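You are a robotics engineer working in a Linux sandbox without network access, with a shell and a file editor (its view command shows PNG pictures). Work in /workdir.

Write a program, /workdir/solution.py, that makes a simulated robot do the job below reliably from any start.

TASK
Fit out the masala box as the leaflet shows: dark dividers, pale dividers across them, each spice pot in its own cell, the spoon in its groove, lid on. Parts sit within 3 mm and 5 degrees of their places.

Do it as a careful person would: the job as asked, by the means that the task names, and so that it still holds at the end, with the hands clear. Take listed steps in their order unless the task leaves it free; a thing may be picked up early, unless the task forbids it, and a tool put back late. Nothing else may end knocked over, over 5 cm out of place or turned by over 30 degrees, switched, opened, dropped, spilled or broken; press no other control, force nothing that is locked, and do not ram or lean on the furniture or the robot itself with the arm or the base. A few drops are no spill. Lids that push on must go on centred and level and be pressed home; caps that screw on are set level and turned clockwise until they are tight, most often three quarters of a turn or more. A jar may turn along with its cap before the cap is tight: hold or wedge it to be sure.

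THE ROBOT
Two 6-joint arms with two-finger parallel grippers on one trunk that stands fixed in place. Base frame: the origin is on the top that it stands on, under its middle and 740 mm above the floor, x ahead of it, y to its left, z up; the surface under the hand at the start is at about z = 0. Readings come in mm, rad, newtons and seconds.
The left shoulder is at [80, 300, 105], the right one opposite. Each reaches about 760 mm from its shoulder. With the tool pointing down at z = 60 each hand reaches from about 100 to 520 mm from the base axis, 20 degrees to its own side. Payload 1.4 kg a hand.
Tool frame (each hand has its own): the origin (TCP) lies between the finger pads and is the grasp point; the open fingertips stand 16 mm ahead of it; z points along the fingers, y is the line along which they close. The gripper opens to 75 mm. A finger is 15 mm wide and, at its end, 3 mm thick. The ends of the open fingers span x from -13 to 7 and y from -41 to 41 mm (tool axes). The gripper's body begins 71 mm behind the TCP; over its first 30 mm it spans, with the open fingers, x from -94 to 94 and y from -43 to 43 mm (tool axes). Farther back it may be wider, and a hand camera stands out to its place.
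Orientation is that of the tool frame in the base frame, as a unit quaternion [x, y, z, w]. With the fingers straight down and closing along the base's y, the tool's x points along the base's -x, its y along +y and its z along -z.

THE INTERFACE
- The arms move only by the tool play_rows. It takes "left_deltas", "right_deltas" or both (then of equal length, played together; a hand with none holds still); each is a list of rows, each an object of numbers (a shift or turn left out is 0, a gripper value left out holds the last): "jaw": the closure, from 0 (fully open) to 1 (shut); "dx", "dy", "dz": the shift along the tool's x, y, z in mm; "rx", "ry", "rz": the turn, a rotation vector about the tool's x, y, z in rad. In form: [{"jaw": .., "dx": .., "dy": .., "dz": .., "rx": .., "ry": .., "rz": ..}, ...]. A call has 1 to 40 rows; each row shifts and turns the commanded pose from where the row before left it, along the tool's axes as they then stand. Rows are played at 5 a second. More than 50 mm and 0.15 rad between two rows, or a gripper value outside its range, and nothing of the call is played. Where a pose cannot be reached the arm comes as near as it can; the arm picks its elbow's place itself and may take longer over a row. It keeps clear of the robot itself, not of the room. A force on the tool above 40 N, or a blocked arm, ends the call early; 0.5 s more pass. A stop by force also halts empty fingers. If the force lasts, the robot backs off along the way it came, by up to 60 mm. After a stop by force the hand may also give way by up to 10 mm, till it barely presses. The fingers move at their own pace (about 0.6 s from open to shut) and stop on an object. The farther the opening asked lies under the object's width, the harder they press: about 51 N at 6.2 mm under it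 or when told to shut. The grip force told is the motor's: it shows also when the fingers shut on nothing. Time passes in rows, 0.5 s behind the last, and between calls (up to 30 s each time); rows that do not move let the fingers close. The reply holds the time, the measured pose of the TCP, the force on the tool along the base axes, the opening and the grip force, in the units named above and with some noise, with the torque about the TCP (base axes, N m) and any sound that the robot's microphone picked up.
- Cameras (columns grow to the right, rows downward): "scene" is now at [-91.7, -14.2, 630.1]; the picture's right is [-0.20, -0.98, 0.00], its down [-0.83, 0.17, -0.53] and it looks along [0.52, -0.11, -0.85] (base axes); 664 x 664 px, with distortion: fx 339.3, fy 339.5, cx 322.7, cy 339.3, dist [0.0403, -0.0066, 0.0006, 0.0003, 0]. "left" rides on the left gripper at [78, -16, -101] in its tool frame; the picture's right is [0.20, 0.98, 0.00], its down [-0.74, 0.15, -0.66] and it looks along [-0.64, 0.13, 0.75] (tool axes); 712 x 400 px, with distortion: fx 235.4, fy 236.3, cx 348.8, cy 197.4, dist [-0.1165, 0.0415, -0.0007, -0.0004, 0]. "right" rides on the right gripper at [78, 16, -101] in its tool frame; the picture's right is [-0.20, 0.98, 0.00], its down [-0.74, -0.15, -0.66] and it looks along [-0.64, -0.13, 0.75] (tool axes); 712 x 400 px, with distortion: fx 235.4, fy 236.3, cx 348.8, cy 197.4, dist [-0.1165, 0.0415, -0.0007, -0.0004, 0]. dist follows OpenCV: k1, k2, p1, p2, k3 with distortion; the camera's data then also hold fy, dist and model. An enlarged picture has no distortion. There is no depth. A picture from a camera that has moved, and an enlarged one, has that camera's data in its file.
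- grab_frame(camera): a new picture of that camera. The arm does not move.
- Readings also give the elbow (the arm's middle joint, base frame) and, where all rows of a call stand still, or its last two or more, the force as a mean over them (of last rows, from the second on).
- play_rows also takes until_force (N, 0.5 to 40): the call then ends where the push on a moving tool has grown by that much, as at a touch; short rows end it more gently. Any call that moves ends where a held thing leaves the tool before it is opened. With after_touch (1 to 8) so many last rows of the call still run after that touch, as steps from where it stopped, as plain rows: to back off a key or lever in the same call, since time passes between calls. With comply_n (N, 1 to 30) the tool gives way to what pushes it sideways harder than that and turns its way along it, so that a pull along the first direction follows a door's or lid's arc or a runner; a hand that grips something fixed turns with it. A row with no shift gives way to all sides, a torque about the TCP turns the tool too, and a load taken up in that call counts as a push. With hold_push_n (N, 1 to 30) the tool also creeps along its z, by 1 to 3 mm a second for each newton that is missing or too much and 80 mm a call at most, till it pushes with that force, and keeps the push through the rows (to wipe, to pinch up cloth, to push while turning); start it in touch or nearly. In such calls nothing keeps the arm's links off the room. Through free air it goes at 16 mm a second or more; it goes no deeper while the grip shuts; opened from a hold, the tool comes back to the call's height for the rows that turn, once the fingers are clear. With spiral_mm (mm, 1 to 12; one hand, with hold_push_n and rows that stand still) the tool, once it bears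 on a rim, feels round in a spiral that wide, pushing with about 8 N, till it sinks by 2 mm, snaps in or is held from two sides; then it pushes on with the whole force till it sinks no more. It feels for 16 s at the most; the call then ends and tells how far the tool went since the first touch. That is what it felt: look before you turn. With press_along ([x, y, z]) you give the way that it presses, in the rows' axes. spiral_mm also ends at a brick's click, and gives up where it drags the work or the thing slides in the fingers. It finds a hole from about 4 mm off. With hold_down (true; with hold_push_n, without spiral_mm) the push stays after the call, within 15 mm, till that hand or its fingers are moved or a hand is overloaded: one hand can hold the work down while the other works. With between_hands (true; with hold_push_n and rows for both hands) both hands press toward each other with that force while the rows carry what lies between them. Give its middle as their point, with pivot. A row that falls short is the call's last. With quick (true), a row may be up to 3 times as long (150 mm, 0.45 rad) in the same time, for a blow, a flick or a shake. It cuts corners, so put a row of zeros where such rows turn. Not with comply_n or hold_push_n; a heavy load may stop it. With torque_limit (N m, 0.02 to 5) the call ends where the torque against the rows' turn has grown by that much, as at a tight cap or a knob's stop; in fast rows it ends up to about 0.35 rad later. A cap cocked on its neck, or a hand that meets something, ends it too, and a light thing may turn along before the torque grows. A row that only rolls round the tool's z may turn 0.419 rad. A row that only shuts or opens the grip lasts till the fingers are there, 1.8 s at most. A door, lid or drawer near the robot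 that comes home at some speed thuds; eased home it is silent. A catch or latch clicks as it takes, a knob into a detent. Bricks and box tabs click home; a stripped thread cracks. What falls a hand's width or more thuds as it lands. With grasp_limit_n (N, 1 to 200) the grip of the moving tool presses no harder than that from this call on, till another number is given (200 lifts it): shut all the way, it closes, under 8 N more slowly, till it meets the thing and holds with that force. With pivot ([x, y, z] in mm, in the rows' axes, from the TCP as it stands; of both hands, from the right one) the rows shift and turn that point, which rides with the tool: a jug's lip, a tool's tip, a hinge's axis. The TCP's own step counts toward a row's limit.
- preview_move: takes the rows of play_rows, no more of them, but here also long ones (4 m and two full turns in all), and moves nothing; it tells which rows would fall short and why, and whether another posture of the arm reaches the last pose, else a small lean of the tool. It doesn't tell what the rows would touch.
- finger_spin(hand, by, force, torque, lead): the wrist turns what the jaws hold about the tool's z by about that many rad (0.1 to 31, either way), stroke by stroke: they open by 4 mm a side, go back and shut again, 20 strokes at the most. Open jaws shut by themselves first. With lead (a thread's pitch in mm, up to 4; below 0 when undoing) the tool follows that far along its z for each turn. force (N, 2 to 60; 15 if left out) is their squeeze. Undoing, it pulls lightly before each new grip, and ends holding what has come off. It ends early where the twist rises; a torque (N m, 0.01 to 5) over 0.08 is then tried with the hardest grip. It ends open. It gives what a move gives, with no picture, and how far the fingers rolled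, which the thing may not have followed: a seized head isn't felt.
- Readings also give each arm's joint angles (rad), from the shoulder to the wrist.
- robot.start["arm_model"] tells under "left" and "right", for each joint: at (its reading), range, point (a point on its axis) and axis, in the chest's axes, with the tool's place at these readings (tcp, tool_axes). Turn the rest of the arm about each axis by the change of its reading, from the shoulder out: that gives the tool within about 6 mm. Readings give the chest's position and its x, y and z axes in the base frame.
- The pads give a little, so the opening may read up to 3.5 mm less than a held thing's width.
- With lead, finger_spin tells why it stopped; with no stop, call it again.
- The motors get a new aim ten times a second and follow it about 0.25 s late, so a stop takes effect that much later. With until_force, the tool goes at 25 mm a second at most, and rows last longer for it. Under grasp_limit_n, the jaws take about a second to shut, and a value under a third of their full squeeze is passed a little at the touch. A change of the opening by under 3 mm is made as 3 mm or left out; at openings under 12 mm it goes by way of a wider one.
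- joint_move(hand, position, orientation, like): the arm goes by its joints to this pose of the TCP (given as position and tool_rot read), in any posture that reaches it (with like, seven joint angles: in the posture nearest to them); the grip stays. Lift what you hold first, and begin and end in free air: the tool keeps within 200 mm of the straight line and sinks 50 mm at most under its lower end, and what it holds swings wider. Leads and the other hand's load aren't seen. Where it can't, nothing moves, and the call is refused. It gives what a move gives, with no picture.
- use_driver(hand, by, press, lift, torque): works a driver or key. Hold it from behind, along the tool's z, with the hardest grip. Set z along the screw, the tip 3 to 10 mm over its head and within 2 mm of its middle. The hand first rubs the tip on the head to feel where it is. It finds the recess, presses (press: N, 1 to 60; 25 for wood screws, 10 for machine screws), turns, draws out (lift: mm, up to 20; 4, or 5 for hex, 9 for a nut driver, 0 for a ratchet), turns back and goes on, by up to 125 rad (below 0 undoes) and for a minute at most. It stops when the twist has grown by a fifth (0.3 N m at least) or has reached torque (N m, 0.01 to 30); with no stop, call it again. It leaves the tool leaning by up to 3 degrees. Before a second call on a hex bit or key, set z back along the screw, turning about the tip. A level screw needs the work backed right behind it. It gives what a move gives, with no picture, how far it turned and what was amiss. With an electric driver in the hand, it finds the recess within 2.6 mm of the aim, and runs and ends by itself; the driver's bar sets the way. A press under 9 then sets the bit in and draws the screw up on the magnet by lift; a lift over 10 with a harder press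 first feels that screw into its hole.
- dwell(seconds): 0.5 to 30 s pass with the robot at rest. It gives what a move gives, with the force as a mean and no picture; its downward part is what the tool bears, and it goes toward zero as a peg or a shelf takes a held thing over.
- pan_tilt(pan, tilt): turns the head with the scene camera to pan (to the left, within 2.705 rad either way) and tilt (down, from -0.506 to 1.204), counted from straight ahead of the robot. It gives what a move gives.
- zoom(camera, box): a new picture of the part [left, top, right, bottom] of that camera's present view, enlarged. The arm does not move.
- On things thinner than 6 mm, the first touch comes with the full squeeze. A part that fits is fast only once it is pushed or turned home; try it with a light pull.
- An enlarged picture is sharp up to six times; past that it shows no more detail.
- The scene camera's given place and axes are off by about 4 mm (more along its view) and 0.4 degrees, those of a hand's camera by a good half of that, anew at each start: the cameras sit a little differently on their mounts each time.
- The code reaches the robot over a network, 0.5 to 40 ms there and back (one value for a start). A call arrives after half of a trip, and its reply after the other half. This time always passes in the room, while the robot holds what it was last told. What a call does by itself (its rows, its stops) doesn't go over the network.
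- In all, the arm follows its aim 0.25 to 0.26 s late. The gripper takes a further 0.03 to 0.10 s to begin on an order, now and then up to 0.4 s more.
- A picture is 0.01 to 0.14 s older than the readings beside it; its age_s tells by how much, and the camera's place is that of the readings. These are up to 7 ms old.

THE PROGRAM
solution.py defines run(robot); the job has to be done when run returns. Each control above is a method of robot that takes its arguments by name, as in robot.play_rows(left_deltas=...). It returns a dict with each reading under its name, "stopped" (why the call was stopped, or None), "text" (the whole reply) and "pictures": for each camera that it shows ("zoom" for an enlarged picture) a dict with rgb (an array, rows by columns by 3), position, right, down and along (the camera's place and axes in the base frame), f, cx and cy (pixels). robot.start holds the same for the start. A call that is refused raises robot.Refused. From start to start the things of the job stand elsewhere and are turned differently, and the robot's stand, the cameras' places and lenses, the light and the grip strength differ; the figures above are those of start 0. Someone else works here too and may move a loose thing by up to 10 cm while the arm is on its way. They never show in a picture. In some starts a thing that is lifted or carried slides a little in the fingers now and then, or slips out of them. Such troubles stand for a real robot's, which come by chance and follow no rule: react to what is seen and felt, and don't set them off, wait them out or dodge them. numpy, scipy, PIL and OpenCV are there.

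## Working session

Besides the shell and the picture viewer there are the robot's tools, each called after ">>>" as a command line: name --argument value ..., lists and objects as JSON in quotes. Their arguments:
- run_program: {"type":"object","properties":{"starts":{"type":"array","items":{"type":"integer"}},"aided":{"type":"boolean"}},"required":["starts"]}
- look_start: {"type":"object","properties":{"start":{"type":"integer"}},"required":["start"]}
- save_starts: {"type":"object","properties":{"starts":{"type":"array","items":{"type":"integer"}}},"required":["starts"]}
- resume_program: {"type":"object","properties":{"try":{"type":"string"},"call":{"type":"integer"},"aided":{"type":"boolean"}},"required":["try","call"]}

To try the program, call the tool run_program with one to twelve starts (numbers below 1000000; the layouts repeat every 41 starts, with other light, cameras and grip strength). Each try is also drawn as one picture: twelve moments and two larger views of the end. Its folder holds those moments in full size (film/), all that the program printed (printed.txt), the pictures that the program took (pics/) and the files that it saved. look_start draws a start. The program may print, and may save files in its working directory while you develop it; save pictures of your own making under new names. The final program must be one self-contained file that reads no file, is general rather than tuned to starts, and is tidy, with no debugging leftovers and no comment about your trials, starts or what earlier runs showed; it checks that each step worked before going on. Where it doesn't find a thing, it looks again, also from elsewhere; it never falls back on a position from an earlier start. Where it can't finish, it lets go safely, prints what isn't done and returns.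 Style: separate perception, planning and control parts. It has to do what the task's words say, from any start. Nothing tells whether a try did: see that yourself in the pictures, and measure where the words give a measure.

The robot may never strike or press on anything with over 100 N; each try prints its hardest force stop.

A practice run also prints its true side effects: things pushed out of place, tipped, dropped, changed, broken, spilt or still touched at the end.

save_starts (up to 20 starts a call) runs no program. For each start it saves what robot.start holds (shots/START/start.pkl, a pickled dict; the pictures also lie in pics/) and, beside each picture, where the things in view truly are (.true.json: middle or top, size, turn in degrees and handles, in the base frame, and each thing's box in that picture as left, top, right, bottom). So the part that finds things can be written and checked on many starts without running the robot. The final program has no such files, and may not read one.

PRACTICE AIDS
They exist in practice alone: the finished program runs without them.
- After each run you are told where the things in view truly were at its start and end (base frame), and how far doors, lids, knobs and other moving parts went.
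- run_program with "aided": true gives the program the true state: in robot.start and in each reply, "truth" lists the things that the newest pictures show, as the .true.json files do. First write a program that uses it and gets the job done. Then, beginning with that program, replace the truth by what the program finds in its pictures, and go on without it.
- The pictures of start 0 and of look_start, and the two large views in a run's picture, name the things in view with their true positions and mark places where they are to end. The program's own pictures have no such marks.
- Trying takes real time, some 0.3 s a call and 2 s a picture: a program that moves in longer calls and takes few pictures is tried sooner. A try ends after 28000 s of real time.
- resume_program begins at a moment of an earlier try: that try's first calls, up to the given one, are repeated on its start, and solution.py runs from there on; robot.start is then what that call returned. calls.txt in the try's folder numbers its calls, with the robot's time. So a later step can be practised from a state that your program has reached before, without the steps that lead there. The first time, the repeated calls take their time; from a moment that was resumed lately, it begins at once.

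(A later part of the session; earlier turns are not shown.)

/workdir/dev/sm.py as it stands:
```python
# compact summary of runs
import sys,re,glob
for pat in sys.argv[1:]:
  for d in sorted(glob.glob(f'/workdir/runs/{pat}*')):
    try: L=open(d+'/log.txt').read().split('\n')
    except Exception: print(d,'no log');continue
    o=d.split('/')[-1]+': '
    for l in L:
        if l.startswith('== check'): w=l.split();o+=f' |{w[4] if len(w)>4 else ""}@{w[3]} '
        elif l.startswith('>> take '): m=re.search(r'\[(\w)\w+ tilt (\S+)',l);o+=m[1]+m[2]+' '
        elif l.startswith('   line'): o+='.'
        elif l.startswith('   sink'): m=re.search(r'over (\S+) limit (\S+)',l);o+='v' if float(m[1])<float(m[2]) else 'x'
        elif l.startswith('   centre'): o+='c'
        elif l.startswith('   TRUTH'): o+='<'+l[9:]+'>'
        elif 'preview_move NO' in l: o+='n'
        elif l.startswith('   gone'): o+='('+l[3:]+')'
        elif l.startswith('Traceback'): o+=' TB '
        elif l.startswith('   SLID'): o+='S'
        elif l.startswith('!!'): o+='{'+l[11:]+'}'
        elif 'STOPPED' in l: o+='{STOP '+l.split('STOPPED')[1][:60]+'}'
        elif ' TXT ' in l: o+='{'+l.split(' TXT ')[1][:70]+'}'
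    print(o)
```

>>> run_program --starts '[16,17,18,19,20,21,22,23,24,25,26,27]' --aided true

```text
start 16: the program ran to its end; ended at 966 s after 1108 calls; force stops 0; side effects: none; picture: runs/021_start16/film.png
truly, at the start (base frame, mm): wooden masala box middle [397.0, -89.0, 17.0], turned -87.0 degrees; dark divider middle [409.0, 133.0, 19.0], turned -5.0 degrees; pale divider middle [405.0, 77.0, 19.0], turned -5.0 degrees; dark divider middle [407.0, 105.0, 19.0], turned -5.0 degrees; pale divider middle [402.0, 50.0, 19.0], turned -5.0 degrees; yellow turmeric pot middle [183.0, -285.0, 21.0], turned -136.0 degrees; red chilli pot middle [97.0, 154.0, 21.0], turned 108.0 degrees; green cardamom pot middle [197.0, -481.0, 21.0], turned -127.0 degrees; black mustard pot middle [184.0, 201.0, 21.0], turned 56.0 degrees; white salt pot middle [456.0, 318.0, 21.0], turned -138.0 degrees; brown cumin pot middle [134.0, -190.0, 21.0], turned -175.0 degrees; orange mace pot middle [224.0, 40.0, 21.0], turned 6.0 degrees; pink rose petal pot middle [124.0, -69.0, 21.0], turned -130.0 degrees; beige sesame pot middle [417.0, 216.0, 21.0], turned -151.0 degrees; little wooden spice spoon middle [203.0, -101.0, 16.0], turned -97.0 degrees; glazed masala box lid middle [413.0, -342.0, 28.0], turned 170.0 degrees
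truly, at the end (base frame, mm): wooden masala box middle [397.0, -88.0, 17.0], turned -87.0 degrees; dark divider middle [442.0, -86.0, 19.0], turned -87.0 degrees; pale divider middle [411.0, -58.0, 19.0], turned 3.0 degrees; dark divider middle [383.0, -88.0, 19.0], turned -87.0 degrees; pale divider middle [414.0, -116.0, 19.0], turned 2.0 degrees; yellow turmeric pot middle [469.0, -26.0, 27.0], turned 72.0 degrees; red chilli pot middle [471.0, -86.0, 27.0], turned 65.0 degrees; green cardamom pot middle [246.0, -480.0, 25.0], turned 171.0 degrees; black mustard pot middle [409.0, -30.0, 27.0], turned -47.0 degrees; white salt pot middle [411.0, -87.0, 27.0], turned -180.0 degrees; brown cumin pot middle [415.0, -144.0, 27.0], turned 97.0 degrees; orange mace pot middle [353.0, -33.0, 27.0], turned 69.0 degrees; pink rose petal pot middle [354.0, -90.0, 27.0], turned -157.0 degrees; beige sesame pot middle [356.0, -148.0, 27.0], turned -178.0 degrees; little wooden spice spoon middle [203.0, -101.0, 16.0], turned -97.0 degrees; glazed masala box lid middle [343.0, -356.0, 28.0], turned 170.0 degrees
<run_path>.Trouble: not all parts could be brought to their places
calls 1108 real 1340s

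start 17: the program ran to its end; ended at 612 s after 653 calls; force stops 0; side effects: none; picture: runs/021_start17/film.png
truly, at the start (base frame, mm): wooden masala box middle [324.0, -54.0, 17.0], turned -97.0 degrees; dark divider middle [315.0, 184.0, 19.0], turned -6.0 degrees; pale divider middle [309.0, 128.0, 19.0], turned -6.0 degrees; dark divider middle [312.0, 156.0, 19.0], turned -6.0 degrees; pale divider middle [306.0, 100.0, 19.0], turned -6.0 degrees; yellow turmeric pot middle [166.0, -286.0, 21.0], turned 155.0 degrees; red chilli pot middle [318.0, 266.0, 21.0], turned -86.0 degrees; green cardamom pot middle [-54.0, -305.0, 21.0], turned 124.0 degrees; black mustard pot middle [32.0, 116.0, 21.0], turned 125.0 degrees; white salt pot middle [396.0, 380.0, 21.0], turned 69.0 degrees; brown cumin pot middle [5.0, -162.0, 21.0], turned -66.0 degrees; orange mace pot middle [121.0, 128.0, 21.0], turned -172.0 degrees; pink rose petal pot middle [255.0, 419.0, 21.0], turned 97.0 degrees; beige sesame pot middle [519.0, 248.0, 21.0], turned -65.0 degrees; little wooden spice spoon middle [129.0, -64.0, 16.0], turned -129.0 degrees; glazed masala box lid middle [320.0, -305.0, 28.0], turned 0.0 degrees
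truly, at the end (base frame, mm): wooden masala box middle [325.0, -49.0, 17.0], turned -97.0 degrees; dark divider middle [312.0, -48.0, 19.0], turned -97.0 degrees; pale divider middle [337.0, -80.0, 19.0], turned -7.0 degrees; dark divider middle [369.0, -55.0, 19.0], turned -97.0 degrees; pale divider middle [344.0, -23.0, 19.0], turned -7.0 degrees; yellow turmeric pot middle [406.0, -2.0, 27.0], turned -1.0 degrees; red chilli pot middle [399.0, -58.0, 27.0], turned -154.0 degrees; green cardamom pot middle [389.0, -115.0, 27.0], turned 147.0 degrees; black mustard pot middle [347.0, 6.0, 27.0], turned -122.0 degrees; white salt pot middle [340.0, -52.0, 27.0], turned 3.0 degrees; brown cumin pot middle [333.0, -110.0, 27.0], turned -103.0 degrees; orange mace pot middle [290.0, 11.0, 27.0], turned -119.0 degrees; pink rose petal pot middle [281.0, -45.0, 27.0], turned 0.0 degrees; beige sesame pot middle [276.0, -102.0, 27.0], turned -117.0 degrees; little wooden spice spoon middle [234.0, -39.0, 24.0], turned -97.0 degrees; glazed masala box lid middle [325.0, -50.0, 52.0], turned -97.0 degrees
calls 653 real 838s

start 18: the program ran to its end; ended at 630 s after 666 calls; force stops 0; side effects: none; picture: runs/021_start18/film.png
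truly, at the start (base frame, mm): wooden masala box middle [392.0, 157.0, 17.0], turned -89.0 degrees; dark divider middle [416.0, 377.0, 19.0], turned 2.0 degrees; pale divider middle [418.0, 321.0, 19.0], turned 2.0 degrees; dark divider middle [417.0, 349.0, 19.0], turned 2.0 degrees; pale divider middle [420.0, 293.0, 19.0], turned 2.0 degrees; yellow turmeric pot middle [103.0, 64.0, 21.0], turned 157.0 degrees; red chilli pot middle [440.0, 469.0, 21.0], turned 141.0 degrees; green cardamom pot middle [118.0, -45.0, 21.0], turned -111.0 degrees; black mustard pot middle [278.0, 334.0, 21.0], turned -83.0 degrees; white salt pot middle [202.0, 429.0, 21.0], turned -57.0 degrees; brown cumin pot middle [145.0, -181.0, 21.0], turned 110.0 degrees; orange mace pot middle [351.0, 441.0, 21.0], turned -175.0 degrees; pink rose petal pot middle [149.0, 213.0, 21.0], turned 6.0 degrees; beige sesame pot middle [282.0, 614.0, 21.0], turned 57.0 degrees; little wooden spice spoon middle [214.0, 68.0, 16.0], turned -115.0 degrees; glazed masala box lid middle [391.0, -138.0, 28.0], turned -7.0 degrees
truly, at the end (base frame, mm): wooden masala box middle [391.0, 158.0, 17.0], turned -89.0 degrees; dark divider middle [378.0, 158.0, 19.0], turned -89.0 degrees; pale divider middle [407.0, 130.0, 19.0], turned 1.0 degrees; dark divider middle [436.0, 159.0, 19.0], turned -89.0 degrees; pale divider middle [406.0, 187.0, 19.0], turned 1.0 degrees; yellow turmeric pot middle [463.0, 218.0, 27.0], turned -36.0 degrees; red chilli pot middle [465.0, 160.0, 27.0], turned 53.0 degrees; green cardamom pot middle [466.0, 103.0, 27.0], turned -94.0 degrees; black mustard pot middle [405.0, 215.0, 27.0], turned -111.0 degrees; white salt pot middle [408.0, 159.0, 27.0], turned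 94.0 degrees; brown cumin pot middle [408.0, 99.0, 27.0], turned -69.0 degrees; orange mace pot middle [347.0, 215.0, 27.0], turned 141.0 degrees; pink rose petal pot middle [349.0, 157.0, 27.0], turned -127.0 degrees; beige sesame pot middle [351.0, 100.0, 27.0], turned -136.0 degrees; little wooden spice spoon middle [300.0, 156.0, 24.0], turned -89.0 degrees; glazed masala box lid middle [390.0, 158.0, 52.0], turned 91.0 degrees
calls 666 real 864s

start 19: the program ran to its end; ended at 622 s after 646 calls; force stops 0; side effects: none; picture: runs/021_start19/film.png
truly, at the start (base frame, mm): wooden masala box middle [390.0, -242.0, 17.0], turned -87.0 degrees; dark divider middle [407.0, -22.0, 19.0], turned 8.0 degrees; pale divider middle [415.0, -78.0, 19.0], turned 8.0 degrees; dark divider middle [411.0, -50.0, 19.0], turned 8.0 degrees; pale divider middle [419.0, -105.0, 19.0], turned 8.0 degrees; yellow turmeric pot middle [113.0, -424.0, 21.0], turned -27.0 degrees; red chilli pot middle [240.0, -63.0, 21.0], turned 30.0 degrees; green cardamom pot middle [151.0, -574.0, 21.0], turned -105.0 degrees; black mustard pot middle [374.0, 235.0, 21.0], turned -135.0 degrees; white salt pot middle [312.0, 126.0, 21.0], turned 139.0 degrees; brown cumin pot middle [201.0, -455.0, 21.0], turned 166.0 degrees; orange mace pot middle [144.0, -159.0, 21.0], turned 145.0 degrees; pink rose petal pot middle [228.0, 33.0, 21.0], turned -43.0 degrees; beige sesame pot middle [568.0, 95.0, 21.0], turned 40.0 degrees; little wooden spice spoon middle [216.0, -175.0, 16.0], turned -80.0 degrees; glazed masala box lid middle [351.0, -517.0, 28.0], turned 2.0 degrees
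truly, at the end (base frame, mm): wooden masala box middle [391.0, -240.0, 17.0], turned -87.0 degrees; dark divider middle [436.0, -239.0, 19.0], turned 93.0 degrees; pale divider middle [407.0, -268.0, 19.0], turned 3.0 degrees; dark divider middle [377.0, -241.0, 19.0], turned -87.0 degrees; pale divider middle [405.0, -211.0, 19.0], turned 2.0 degrees; yellow turmeric pot middle [461.0, -179.0, 27.0], turned 6.0 degrees; red chilli pot middle [464.0, -238.0, 27.0], turned -27.0 degrees; green cardamom pot middle [468.0, -293.0, 27.0], turned -148.0 degrees; black mustard pot middle [403.0, -182.0, 27.0], turned -148.0 degrees; white salt pot middle [405.0, -240.0, 27.0], turned 127.0 degrees; brown cumin pot middle [409.0, -297.0, 27.0], turned 125.0 degrees; orange mace pot middle [345.0, -185.0, 27.0], turned 148.0 degrees; pink rose petal pot middle [348.0, -241.0, 27.0], turned -144.0 degrees; beige sesame pot middle [351.0, -301.0, 27.0], turned -17.0 degrees; little wooden spice spoon middle [301.0, -244.0, 24.0], turned -88.0 degrees; glazed masala box lid middle [390.0, -240.0, 52.0], turned 93.0 degrees
calls 646 real 835s

start 20: the program ran to its end; ended at 635 s after 701 calls; force stops 0; side effects: none; picture: runs/021_start20/film.png
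truly, at the start (base frame, mm): wooden masala box middle [412.0, 47.0, 17.0], turned -85.0 degrees; dark divider middle [415.0, 293.0, 19.0], turned -11.0 degrees; pale divider middle [404.0, 238.0, 19.0], turned -11.0 degrees; dark divider middle [410.0, 265.0, 19.0], turned -11.0 degrees; pale divider middle [399.0, 210.0, 19.0], turned -11.0 degrees; yellow turmeric pot middle [248.0, -169.0, 21.0], turned -89.0 degrees; red chilli pot middle [377.0, 440.0, 21.0], turned -158.0 degrees; green cardamom pot middle [411.0, -394.0, 21.0], turned 91.0 degrees; black mustard pot middle [236.0, 183.0, 21.0], turned -129.0 degrees; white salt pot middle [618.0, 293.0, 21.0], turned -95.0 degrees; brown cumin pot middle [108.0, -149.0, 21.0], turned 51.0 degrees; orange mace pot middle [140.0, -64.0, 21.0], turned -78.0 degrees; pink rose petal pot middle [456.0, 516.0, 21.0], turned -15.0 degrees; beige sesame pot middle [174.0, 288.0, 21.0], turned 8.0 degrees; little wooden spice spoon middle [237.0, 70.0, 16.0], turned -77.0 degrees; glazed masala box lid middle [438.0, -212.0, 28.0], turned 1.0 degrees
truly, at the end (base frame, mm): wooden masala box middle [410.0, 48.0, 17.0], turned -85.0 degrees; dark divider middle [456.0, 52.0, 19.0], turned -85.0 degrees; pale divider middle [430.0, 20.0, 19.0], turned 5.0 degrees; dark divider middle [398.0, 46.0, 19.0], turned -85.0 degrees; pale divider middle [424.0, 78.0, 19.0], turned 5.0 degrees; yellow turmeric pot middle [479.0, 110.0, 27.0], turned -37.0 degrees; red chilli pot middle [484.0, 54.0, 27.0], turned 121.0 degrees; green cardamom pot middle [489.0, -3.0, 27.0], turned 172.0 degrees; black mustard pot middle [422.0, 108.0, 27.0], turned 101.0 degrees; white salt pot middle [426.0, 49.0, 27.0], turned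 -104.0 degrees; brown cumin pot middle [431.0, -8.0, 27.0], turned 115.0 degrees; orange mace pot middle [363.0, 101.0, 27.0], turned 18.0 degrees; pink rose petal pot middle [369.0, 44.0, 27.0], turned -85.0 degrees; beige sesame pot middle [372.0, -15.0, 27.0], turned -138.0 degrees; little wooden spice spoon middle [322.0, 38.0, 24.0], turned -85.0 degrees; glazed masala box lid middle [410.0, 48.0, 52.0], turned 95.0 degrees
calls 701 real 853s

start 21: the program ran to its end; ended at 97 s after 283 calls; force stops 0; side effects: none; picture: runs/021_start21/film.png
truly, at the start (base frame, mm): wooden masala box middle [411.0, -112.0, 17.0], turned -95.0 degrees; dark divider middle [441.0, 134.0, 19.0], turned -8.0 degrees; pale divider middle [433.0, 78.0, 19.0], turned -8.0 degrees; dark divider middle [437.0, 106.0, 19.0], turned -8.0 degrees; pale divider middle [429.0, 50.0, 19.0], turned -8.0 degrees; yellow turmeric pot middle [164.0, -208.0, 21.0], turned -2.0 degrees; red chilli pot middle [271.0, 99.0, 21.0], turned -78.0 degrees; green cardamom pot middle [264.0, -405.0, 21.0], turned 180.0 degrees; black mustard pot middle [299.0, 246.0, 21.0], turned 127.0 degrees; white salt pot middle [562.0, 307.0, 21.0], turned -134.0 degrees; brown cumin pot middle [186.0, -526.0, 21.0], turned 178.0 degrees; orange mace pot middle [104.0, 30.0, 21.0], turned -11.0 degrees; pink rose petal pot middle [499.0, 219.0, 21.0], turned 180.0 degrees; beige sesame pot middle [380.0, 297.0, 21.0], turned -101.0 degrees; little wooden spice spoon middle [203.0, -96.0, 16.0], turned -119.0 degrees; glazed masala box lid middle [420.0, -350.0, 28.0], turned 0.0 degrees
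truly, at the end (base frame, mm): wooden masala box middle [411.0, -111.0, 17.0], turned -95.0 degrees; dark divider middle [397.0, -110.0, 19.0], turned -95.0 degrees; pale divider middle [433.0, 78.0, 19.0], turned -8.0 degrees; dark divider middle [437.0, 106.0, 19.0], turned -8.0 degrees; pale divider middle [429.0, 51.0, 19.0], turned -8.0 degrees; yellow turmeric pot middle [164.0, -208.0, 21.0], turned -2.0 degrees; red chilli pot middle [271.0, 99.0, 21.0], turned -78.0 degrees; green cardamom pot middle [264.0, -405.0, 21.0], turned 180.0 degrees; black mustard pot middle [299.0, 246.0, 21.0], turned 127.0 degrees; white salt pot middle [562.0, 307.0, 21.0], turned -134.0 degrees; brown cumin pot middle [186.0, -526.0, 21.0], turned 178.0 degrees; orange mace pot middle [104.0, 30.0, 21.0], turned -11.0 degrees; pink rose petal pot middle [499.0, 219.0, 21.0], turned 180.0 degrees; beige sesame pot middle [380.0, 297.0, 21.0], turned -101.0 degrees; little wooden spice spoon middle [203.0, -96.0, 16.0], turned -119.0 degrees; glazed masala box lid middle [420.0, -350.0, 28.0], turned 0.0 degrees
<run_path>.Trouble: not all parts could be brought to their places
calls 283 real 304s

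start 22: the program ran to its end; ended at 567 s after 633 calls; force stops 0; side effects: none; picture: runs/021_start22/film.png
truly, at the start (base frame, mm): wooden masala box middle [421.0, -132.0, 17.0], turned -89.0 degrees; dark divider middle [452.0, 82.0, 19.0], turned -7.0 degrees; pale divider middle [445.0, 26.0, 19.0], turned -7.0 degrees; dark divider middle [448.0, 54.0, 19.0], turned -7.0 degrees; pale divider middle [442.0, -1.0, 19.0], turned -7.0 degrees; yellow turmeric pot middle [145.0, -37.0, 21.0], turned -2.0 degrees; red chilli pot middle [139.0, 120.0, 21.0], turned -120.0 degrees; green cardamom pot middle [134.0, -432.0, 21.0], turned 22.0 degrees; black mustard pot middle [205.0, 40.0, 21.0], turned 75.0 degrees; white salt pot middle [474.0, 152.0, 21.0], turned -2.0 degrees; brown cumin pot middle [171.0, -255.0, 21.0], turned -167.0 degrees; orange mace pot middle [304.0, 219.0, 21.0], turned -26.0 degrees; pink rose petal pot middle [589.0, 271.0, 21.0], turned 151.0 degrees; beige sesame pot middle [390.0, 309.0, 21.0], turned -154.0 degrees; little wooden spice spoon middle [228.0, -106.0, 16.0], turned -98.0 degrees; glazed masala box lid middle [392.0, -394.0, 28.0], turned -75.0 degrees
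truly, at the end (base frame, mm): wooden masala box middle [420.0, -131.0, 17.0], turned -89.0 degrees; dark divider middle [406.0, -131.0, 19.0], turned -89.0 degrees; pale divider middle [436.0, -160.0, 19.0], turned 1.0 degrees; dark divider middle [464.0, -131.0, 19.0], turned 91.0 degrees; pale divider middle [435.0, -102.0, 19.0], turned 1.0 degrees; yellow turmeric pot middle [492.0, -74.0, 27.0], turned -46.0 degrees; red chilli pot middle [492.0, -131.0, 27.0], turned -134.0 degrees; green cardamom pot middle [494.0, -189.0, 27.0], turned 83.0 degrees; black mustard pot middle [434.0, -73.0, 27.0], turned 45.0 degrees; white salt pot middle [434.0, -131.0, 27.0], turned -31.0 degrees; brown cumin pot middle [436.0, -190.0, 27.0], turned -106.0 degrees; orange mace pot middle [376.0, -75.0, 27.0], turned -41.0 degrees; pink rose petal pot middle [378.0, -132.0, 27.0], turned 106.0 degrees; beige sesame pot middle [377.0, -190.0, 27.0], turned 164.0 degrees; glazed masala box lid middle [420.0, -131.0, 52.0], turned -89.0 degrees
calls 633 real 796s

start 23: the program ran to its end; ended at 571 s after 593 calls; force stops 0; side effects: none; picture: runs/021_start23/film.png
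truly, at the start (base frame, mm): wooden masala box middle [395.0, -93.0, 17.0], turned -88.0 degrees; dark divider middle [432.0, 156.0, 19.0], turned 1.0 degrees; pale divider middle [433.0, 100.0, 19.0], turned 1.0 degrees; dark divider middle [433.0, 128.0, 19.0], turned 1.0 degrees; pale divider middle [433.0, 72.0, 19.0], turned 1.0 degrees; yellow turmeric pot middle [179.0, -291.0, 21.0], turned -142.0 degrees; red chilli pot middle [262.0, 412.0, 21.0], turned 154.0 degrees; green cardamom pot middle [125.0, -462.0, 21.0], turned 50.0 degrees; black mustard pot middle [213.0, 177.0, 21.0], turned 82.0 degrees; white salt pot middle [332.0, 246.0, 21.0], turned -169.0 degrees; brown cumin pot middle [332.0, -238.0, 21.0], turned 81.0 degrees; orange mace pot middle [274.0, 80.0, 21.0], turned 170.0 degrees; pink rose petal pot middle [128.0, 75.0, 21.0], turned 133.0 degrees; beige sesame pot middle [473.0, 251.0, 21.0], turned -110.0 degrees; little wooden spice spoon middle [217.0, -109.0, 16.0], turned -56.0 degrees; glazed masala box lid middle [346.0, -450.0, 28.0], turned 171.0 degrees
truly, at the end (base frame, mm): wooden masala box middle [395.0, -92.0, 17.0], turned -88.0 degrees; dark divider middle [440.0, -91.0, 19.0], turned -88.0 degrees; pale divider middle [410.0, -63.0, 19.0], turned 2.0 degrees; dark divider middle [382.0, -92.0, 19.0], turned -88.0 degrees; pale divider middle [412.0, -121.0, 19.0], turned 2.0 degrees; yellow turmeric pot middle [466.0, -31.0, 27.0], turned 175.0 degrees; red chilli pot middle [468.0, -89.0, 27.0], turned 22.0 degrees; green cardamom pot middle [470.0, -148.0, 27.0], turned -143.0 degrees; black mustard pot middle [408.0, -34.0, 27.0], turned 38.0 degrees; white salt pot middle [409.0, -92.0, 27.0], turned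 164.0 degrees; brown cumin pot middle [413.0, -150.0, 27.0], turned 68.0 degrees; orange mace pot middle [352.0, -37.0, 27.0], turned 126.0 degrees; pink rose petal pot middle [353.0, -95.0, 27.0], turned 105.0 degrees; beige sesame pot middle [354.0, -152.0, 27.0], turned -138.0 degrees; little wooden spice spoon middle [306.0, -95.0, 24.0], turned -88.0 degrees; glazed masala box lid middle [394.0, -92.0, 52.0], turned -88.0 degrees
calls 593 real 765s

start 24: the program ran to its end; ended at 709 s after 771 calls; force stops 0; side effects: none; picture: runs/021_start24/film.png
truly, at the start (base frame, mm): wooden masala box middle [344.0, -37.0, 17.0], turned -83.0 degrees; dark divider middle [394.0, 189.0, 19.0], turned 0.0 degrees; pale divider middle [394.0, 133.0, 19.0], turned 0.0 degrees; dark divider middle [394.0, 161.0, 19.0], turned 0.0 degrees; pale divider middle [394.0, 105.0, 19.0], turned 0.0 degrees; yellow turmeric pot middle [269.0, -491.0, 21.0], turned -68.0 degrees; red chilli pot middle [540.0, 297.0, 21.0], turned -129.0 degrees; green cardamom pot middle [219.0, -244.0, 21.0], turned -90.0 degrees; black mustard pot middle [139.0, 123.0, 21.0], turned 5.0 degrees; white salt pot middle [420.0, 370.0, 21.0], turned -114.0 degrees; brown cumin pot middle [143.0, -185.0, 21.0], turned -156.0 degrees; orange mace pot middle [270.0, 282.0, 21.0], turned -52.0 degrees; pink rose petal pot middle [251.0, 164.0, 21.0], turned -101.0 degrees; beige sesame pot middle [449.0, 280.0, 21.0], turned -50.0 degrees; little wooden spice spoon middle [147.0, -27.0, 16.0], turned -100.0 degrees; glazed masala box lid middle [381.0, -300.0, 28.0], turned 6.0 degrees
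truly, at the end (base frame, mm): wooden masala box middle [345.0, -36.0, 17.0], turned -83.0 degrees; dark divider middle [390.0, -30.0, 19.0], turned -82.0 degrees; pale divider middle [357.0, -5.0, 19.0], turned 7.0 degrees; dark divider middle [333.0, -38.0, 19.0], turned -83.0 degrees; pale divider middle [365.0, -63.0, 19.0], turned 7.0 degrees; yellow turmeric pot middle [411.0, 31.0, 27.0], turned 14.0 degrees; red chilli pot middle [417.0, -27.0, 27.0], turned 178.0 degrees; green cardamom pot middle [427.0, -83.0, 27.0], turned -142.0 degrees; black mustard pot middle [353.0, 24.0, 27.0], turned 26.0 degrees; white salt pot middle [361.0, -32.0, 27.0], turned -166.0 degrees; brown cumin pot middle [369.0, -92.0, 27.0], turned -118.0 degrees; orange mace pot middle [296.0, 16.0, 27.0], turned 150.0 degrees; pink rose petal pot middle [303.0, -42.0, 27.0], turned -110.0 degrees; beige sesame pot middle [310.0, -100.0, 27.0], turned -89.0 degrees; little wooden spice spoon middle [257.0, -47.0, 24.0], turned -83.0 degrees; glazed masala box lid middle [345.0, -37.0, 52.0], turned -83.0 degrees
calls 771 real 949s

start 25: the program ran to its end; ended at 692 s after 751 calls; force stops 0; side effects: none; picture: runs/021_start25/film.png
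truly, at the start (base frame, mm): wooden masala box middle [384.0, 255.0, 17.0], turned -87.0 degrees; dark divider middle [435.0, 528.0, 19.0], turned 2.0 degrees; pale divider middle [437.0, 472.0, 19.0], turned 2.0 degrees; dark divider middle [436.0, 500.0, 19.0], turned 2.0 degrees; pale divider middle [438.0, 444.0, 19.0], turned 2.0 degrees; yellow turmeric pot middle [179.0, 118.0, 21.0], turned 59.0 degrees; red chilli pot middle [129.0, 648.0, 21.0], turned -168.0 degrees; green cardamom pot middle [246.0, 36.0, 21.0], turned 79.0 degrees; black mustard pot middle [423.0, 610.0, 21.0], turned 79.0 degrees; white salt pot middle [356.0, 684.0, 21.0], turned 8.0 degrees; brown cumin pot middle [134.0, -45.0, 21.0], turned -168.0 degrees; orange mace pot middle [69.0, 452.0, 21.0], turned 103.0 degrees; pink rose petal pot middle [496.0, 683.0, 21.0], turned -173.0 degrees; beige sesame pot middle [202.0, 371.0, 21.0], turned 82.0 degrees; little wooden spice spoon middle [199.0, 259.0, 16.0], turned -69.0 degrees; glazed masala box lid middle [430.0, 13.0, 28.0], turned 0.0 degrees
truly, at the end (base frame, mm): wooden masala box middle [383.0, 255.0, 17.0], turned -86.0 degrees; dark divider middle [427.0, 258.0, 19.0], turned -86.0 degrees; pale divider middle [400.0, 227.0, 19.0], turned 4.0 degrees; dark divider middle [369.0, 254.0, 19.0], turned -86.0 degrees; pale divider middle [397.0, 285.0, 19.0], turned 4.0 degrees; yellow turmeric pot middle [451.0, 317.0, 27.0], turned 48.0 degrees; red chilli pot middle [455.0, 259.0, 27.0], turned 47.0 degrees; green cardamom pot middle [458.0, 203.0, 27.0], turned 53.0 degrees; black mustard pot middle [394.0, 313.0, 27.0], turned 38.0 degrees; white salt pot middle [397.0, 255.0, 27.0], turned 9.0 degrees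; brown cumin pot middle [401.0, 199.0, 27.0], turned 137.0 degrees; orange mace pot middle [337.0, 310.0, 27.0], turned -12.0 degrees; pink rose petal pot middle [340.0, 252.0, 27.0], turned -168.0 degrees; beige sesame pot middle [344.0, 196.0, 27.0], turned -124.0 degrees; little wooden spice spoon middle [292.0, 250.0, 24.0], turned -86.0 degrees; glazed masala box lid middle [382.0, 254.0, 52.0], turned 94.0 degrees
calls 751 real 945s

start 26: the program ran to its end; ended at 560 s after 610 calls; force stops 0; side effects: none; picture: runs/021_start26/film.png
truly, at the start (base frame, mm): wooden masala box middle [388.0, 52.0, 17.0], turned -94.0 degrees; dark divider middle [436.0, 287.0, 19.0], turned -6.0 degrees; pale divider middle [431.0, 231.0, 19.0], turned -6.0 degrees; dark divider middle [434.0, 259.0, 19.0], turned -6.0 degrees; pale divider middle [428.0, 204.0, 19.0], turned -6.0 degrees; yellow turmeric pot middle [233.0, -193.0, 21.0], turned -165.0 degrees; red chilli pot middle [469.0, 356.0, 21.0], turned -171.0 degrees; green cardamom pot middle [132.0, -187.0, 21.0], turned 44.0 degrees; black mustard pot middle [389.0, 357.0, 21.0], turned 1.0 degrees; white salt pot middle [315.0, 437.0, 21.0], turned -100.0 degrees; brown cumin pot middle [134.0, -7.0, 21.0], turned -13.0 degrees; orange mace pot middle [209.0, 216.0, 21.0], turned 30.0 degrees; pink rose petal pot middle [211.0, 308.0, 21.0], turned 137.0 degrees; beige sesame pot middle [577.0, 312.0, 21.0], turned 6.0 degrees; little wooden spice spoon middle [198.0, 103.0, 16.0], turned -58.0 degrees; glazed masala box lid middle [433.0, -201.0, 28.0], turned -2.0 degrees
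truly, at the end (base frame, mm): wooden masala box middle [388.0, 54.0, 17.0], turned -95.0 degrees; dark divider middle [433.0, 50.0, 19.0], turned -95.0 degrees; pale divider middle [401.0, 23.0, 19.0], turned -5.0 degrees; dark divider middle [375.0, 55.0, 19.0], turned -95.0 degrees; pale divider middle [407.0, 81.0, 19.0], turned -5.0 degrees; yellow turmeric pot middle [467.0, 105.0, 27.0], turned -125.0 degrees; red chilli pot middle [461.0, 48.0, 27.0], turned 106.0 degrees; green cardamom pot middle [457.0, -10.0, 27.0], turned 99.0 degrees; black mustard pot middle [406.0, 109.0, 27.0], turned -49.0 degrees; white salt pot middle [402.0, 52.0, 27.0], turned 135.0 degrees; brown cumin pot middle [400.0, -6.0, 27.0], turned -47.0 degrees; orange mace pot middle [350.0, 114.0, 27.0], turned 25.0 degrees; pink rose petal pot middle [346.0, 57.0, 27.0], turned -48.0 degrees; beige sesame pot middle [340.0, -1.0, 27.0], turned -44.0 degrees; little wooden spice spoon middle [298.0, 60.0, 24.0], turned -95.0 degrees; glazed masala box lid middle [389.0, 53.0, 52.0], turned 85.0 degrees
calls 610 real 768s

start 27: the program ran to its end; ended at 623 s after 705 calls; force stops 0; side effects: none; picture: runs/021_start27/film.png
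truly, at the start (base frame, mm): wooden masala box middle [423.0, 39.0, 17.0], turned -89.0 degrees; dark divider middle [443.0, 280.0, 19.0], turned -2.0 degrees; pale divider middle [441.0, 224.0, 19.0], turned -2.0 degrees; dark divider middle [442.0, 252.0, 19.0], turned -2.0 degrees; pale divider middle [440.0, 196.0, 19.0], turned -2.0 degrees; yellow turmeric pot middle [140.0, 191.0, 21.0], turned 65.0 degrees; red chilli pot middle [506.0, 507.0, 21.0], turned 98.0 degrees; green cardamom pot middle [214.0, -217.0, 21.0], turned 81.0 degrees; black mustard pot middle [335.0, 526.0, 21.0], turned -48.0 degrees; white salt pot middle [383.0, 381.0, 21.0], turned 11.0 degrees; brown cumin pot middle [309.0, -388.0, 21.0], turned -145.0 degrees; orange mace pot middle [153.0, 342.0, 21.0], turned 173.0 degrees; pink rose petal pot middle [270.0, 253.0, 21.0], turned 47.0 degrees; beige sesame pot middle [542.0, 375.0, 21.0], turned 125.0 degrees; little wooden spice spoon middle [203.0, 41.0, 16.0], turned -121.0 degrees; glazed masala box lid middle [391.0, -217.0, 28.0], turned 2.0 degrees
truly, at the end (base frame, mm): wooden masala box middle [423.0, 41.0, 17.0], turned -89.0 degrees; dark divider middle [468.0, 42.0, 19.0], turned -89.0 degrees; pale divider middle [440.0, 13.0, 19.0], turned 1.0 degrees; dark divider middle [410.0, 41.0, 19.0], turned -89.0 degrees; pale divider middle [439.0, 70.0, 19.0], turned 1.0 degrees; yellow turmeric pot middle [496.0, 99.0, 27.0], turned 155.0 degrees; red chilli pot middle [499.0, 41.0, 27.0], turned -6.0 degrees; green cardamom pot middle [497.0, -16.0, 27.0], turned 96.0 degrees; black mustard pot middle [439.0, 98.0, 27.0], turned -108.0 degrees; white salt pot middle [438.0, 41.0, 27.0], turned -49.0 degrees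; brown cumin pot middle [438.0, -17.0, 27.0], turned -69.0 degrees; orange mace pot middle [381.0, 98.0, 27.0], turned -37.0 degrees; pink rose petal pot middle [381.0, 41.0, 27.0], turned -12.0 degrees; beige sesame pot middle [383.0, -17.0, 27.0], turned 66.0 degrees; little wooden spice spoon middle [334.0, 40.0, 24.0], turned -90.0 degrees; glazed masala box lid middle [423.0, 41.0, 52.0], turned 91.0 degrees
calls 705 real 853s
```

```bash
cd /workdir; ls dev dev/s runs | head -150; wc -l dev/s/*.py
```

```text
dev:
C8.pkl
a.png
b.png
base.py
build.sh
cam.py
chk.py
dims.py
fing.py
fit0.py
hook.py
kin0.py
m1.png
m2.png
mk.py
mont.py
p1.py
q1.py
q10.py
q11.py
q2.py
q3.py
q4.py
q5.py
q6.py
q7.py
q8.py
q9.py
res1.pkl
res2.pkl
rp.py
rr.py
s
s_014
s_015
s_016
s_018
sight.pkl
sm.py
sol.py
summ.py
t1.py
t2.py
t3.py
t4.py
tile.py
tl.py
tt.py
u1.py
u2.py
u3.py
u4.py
u5.py
u6.py
u7.py
u8.py
u9.py
v1.py
v2.py
v3.py
v4.py
w1.py
w2.py
w3.py
w4.py
w5.py
w6.py
w7.py
x

dev/s:
10_geometry.py
20_kit.py
25_estimate.py
30_arms.py
35_world.py
40_fitting.py
45_search.py
50_eyes.py
60_planning.py
70_control.py
80_job.py

runs:
002_start1
004_start8
005_start8
006_start8
007_start8
008_start8
009_start0
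009_start12
009_start15
009_start17
009_start2
009_start25
009_start28
009_start29
009_start35
009_start37
009_start39
009_start4
010_start8
011_start8
012_start0
012_start8
013_start0
014_start0
014_start8
015_start1
015_start2
015_start3
015_start4
015_start5
015_start6
015_start7
015_start8
016_start1
016_start10
016_start11
016_start13
016_start14
016_start15
016_start2
016_start3
016_start6
016_start7
016_start8
016_start9
017_start1
017_start11
018_start0
018_start10
018_start11
018_start13
018_start14
018_start15
018_start2
018_start4
018_start5
018_start6
018_start7
018_start9
019_start1
019_start11
019_start13
019_start3
019_start8
020_start1
  203 dev/s/10_geometry.py
   72 dev/s/20_kit.py
   51 dev/s/25_estimate.py
  155 dev/s/30_arms.py
   96 dev/s/35_world.py
  222 dev/s/40_fitting.py
  131 dev/s/45_search.py
  350 dev/s/50_eyes.py
  317 dev/s/60_planning.py
  136 dev/s/70_control.py
  315 dev/s/80_job.py
 2048 total
```

```bash
cd /workdir/dev; python3 sm.py 021 | sed 's/ |[a-z]*@[0-9]* [lr][-0-9]* \.*vvc*\b//g' | cut -c1-600; python3 chk.py 021
```

```text
021_start16:  |dark@18 <glazed masala box lid [413.0, -342.0, 28.0] -> [343.0, -356.0, 28.0] yaw 170.0->170.0 tilt 0>l30 ....xxx....vv |dark@92 l23 ....xvxv |pale@137 l23 ....xxvxv |pale@180 r23 ..xvv |yellow@229 r-20 {STOP  stopped in row 5 (right hand): the held thing left the tool}{the load slipped out of the right hand}(gone lid)r-20 .....vvccc |green@343 r16 {STOP  stopped in row 8 (right hand): the held thing left the tool}{stopped in row 8 (right hand): the held thing left the tool; the commanded pose is now the measured one} |orange@640 r0 ...xvvcc |beige@713 l30 ...vvccSSS |green@756 
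021_start17:  |dark@32 l23 ...xvv |dark@77 l23 ....xxvv |red@241 l23 .....xvvc |green@282 r-30 .S..vvcS |black@315 nnnnnl16 ..vvccc |beige@495 l16 ....vvcSSSSSS |spoon@533 l0 .S...vvcccr16 ..vvc{the lid does not show in its place}
021_start18:  |dark@79 l23 ..xvv |pale@112 l23 ..xxx...vv |pale@157 l23 ..xxx.xxx.xxvv |spoon@536 l0 ..vvcS |spoon@567 l0 ..vvcS |lid@598 l30 .....vvS
021_start19:  |dark@39 r23 ...xxx.xvv |dark@96 r23 ...xxvv |green@249 r0 <glazed masala box lid [351.0, -517.0, 28.0] -> [328.0, -610.0, 28.0] yaw 2.0->2.0 tilt 0>..vvc |beige@468 l30 r16 ...vvccc |spoon@565 r0 ...vvcS |lid@599 r8 {the lid is not where it was}r8 .....vv
021_start20:  |dark@33 l23 ....Svv |dark@80 l23 S....xxx...vSv |pale@164 l23 ..xxx.vv |yellow@207 l23 ..xvvccSc |brown@410 l23 {STOP  stopped in row 6 (left hand): the held thing left the tool;}{the load slipped out of the left hand}l23 ..vvccc |beige@539 l0 r16 ....vvc |spoon@594 l0 S....vvcr8 ...vvcc |lid@668 r23 ....vvS
021_start21:  |dark@32 l30 ..xxvv |dark@81 {no arm can bring the dark divider to its place}{no arm can bring the dark divider to its place}{no arm can bring the dark divider to its place}{no arm can bring the dark divider to its place}{no arm can bring the dark divider to its place} |dark@141 {no arm can bring the dark divider to its place}{no arm can bring the dark divider to its place}{no arm can bring the dark divider to its place}{no arm can bring the dark divider to its place}{no arm can bring the dark divider to its place} |dark@212 {no arm can bring the dark divider to its place}{no arm
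021_start22:  |dark@18 l30 ....xvv |dark@70 r30 ..xvSv |pale@119 r23 ..xxvv |pale@152 r23 ...xvv |spoon@526 r0 ...vvcccSr0 ...vvcS |lid@600 r8 ....vvS
021_start23:  |dark@78 l23 ....xxSx..xvv |orange@431 r8 ..xvc |beige@495 l30 ...vvcSS |spoon@532 r0 ..vvcS
021_start24:  |dark@33 l23 ..S..xxvv |pale@116 l23 ....xxx.xxx...xxx...xxx..xxvv |beige@531 l16 ...vvcSSSSS |spoon@567 r0 ....vvcccSl8 S.....vvcccSl16 .S..vvcccSr0 ..vvccc
021_start25:  |pale@163 l23 ..xxx.xxx.xxx....xvv |pale@242 l23 ..xxx..xvxxx.xvx |spoon@607 l0 ...vvccSS |spoon@646 l0 ..vvcS |spoon@682 l0 ..Svvc |lid@715 l16 .....vvS
021_start26:  |dark@33 l23 ....xvv |yellow@168 l23 {STOP  stopped in row 5 (left hand): the held thing left the tool;}{the load slipped out of the left hand}l23 ..xvvc |white@320 l16 <white salt pot [315.0, 437.0, 21.0] -> [229.0, 388.0, 21.0] yaw -100.0->-101.0 tilt 0>{the white pot is not where it was}l16 ....vvcc |spoon@534 l0 S...vvcccSS
021_start27:  |dark@34 l23 .S..vv |dark@77 l23 ..xxx....xvxv |red@245 l30 ....xvvc |orange@454 nnnnnl-20 ...vvc |beige@527 l16 ....vvcS |spoon@566 l0 S...vSvcccSr8 ..vvc |lid@637 r23 .......vvS |lid@675 l16 ....vvS
021_start16 n=15 pots rms 135.9 worst green 407.6 lid 274.4 spoon 104.3 | spoon 104.3 yaw 77 z 24
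021_start17 n=15 pots rms 1.8 worst orange 2.7 pink 2.6 green 2.5 | spoon 1.6 yaw 0 z 0
021_start18 n=15 pots rms 1.2 worst green 1.7 black 1.6 brown 1.3 | spoon 0.7 yaw 0 z 0
021_start19 n=15 pots rms 1.5 worst white 2.1 red 2.1 pink 1.6 | spoon 0.8 yaw 1 z 0
021_start20 n=15 pots rms 1.2 worst spoon 3.0 yellow 2.3 beige 2.0 | spoon 3.0 yaw 0 z 0
021_start21 n=15 pots rms 368.4 worst beige 462.4 white 440.6 brown 427.0 | spoon 118.3 yaw 87 z 24
021_start22 n=15 pots rms 1.8 worst yellow 2.5 red 2.4 beige 2.0 | spoon 0.8 yaw 1 z 0
021_start23 n=15 pots rms 1.3 worst white 2.1 orange 1.8 pink 1.5 | spoon 1.5 yaw 0 z 0
021_start24 n=15 pots rms 1.3 worst green 2.1 white 2.1 spoon 1.8 | spoon 1.8 yaw 1 z 0
021_start25 n=15 pots rms 2.0 worst green 2.9 white 2.3 red 2.2 | spoon 1.5 yaw 0 z 0
021_start26 n=15 pots rms 1.6 worst black 3.3 white 2.0 spoon 1.9 | spoon 1.9 yaw 0 z 0
021_start27 n=15 pots rms 1.5 worst red 2.4 brown 2.0 black 1.6 | spoon 1.6 yaw 1 z 0
```

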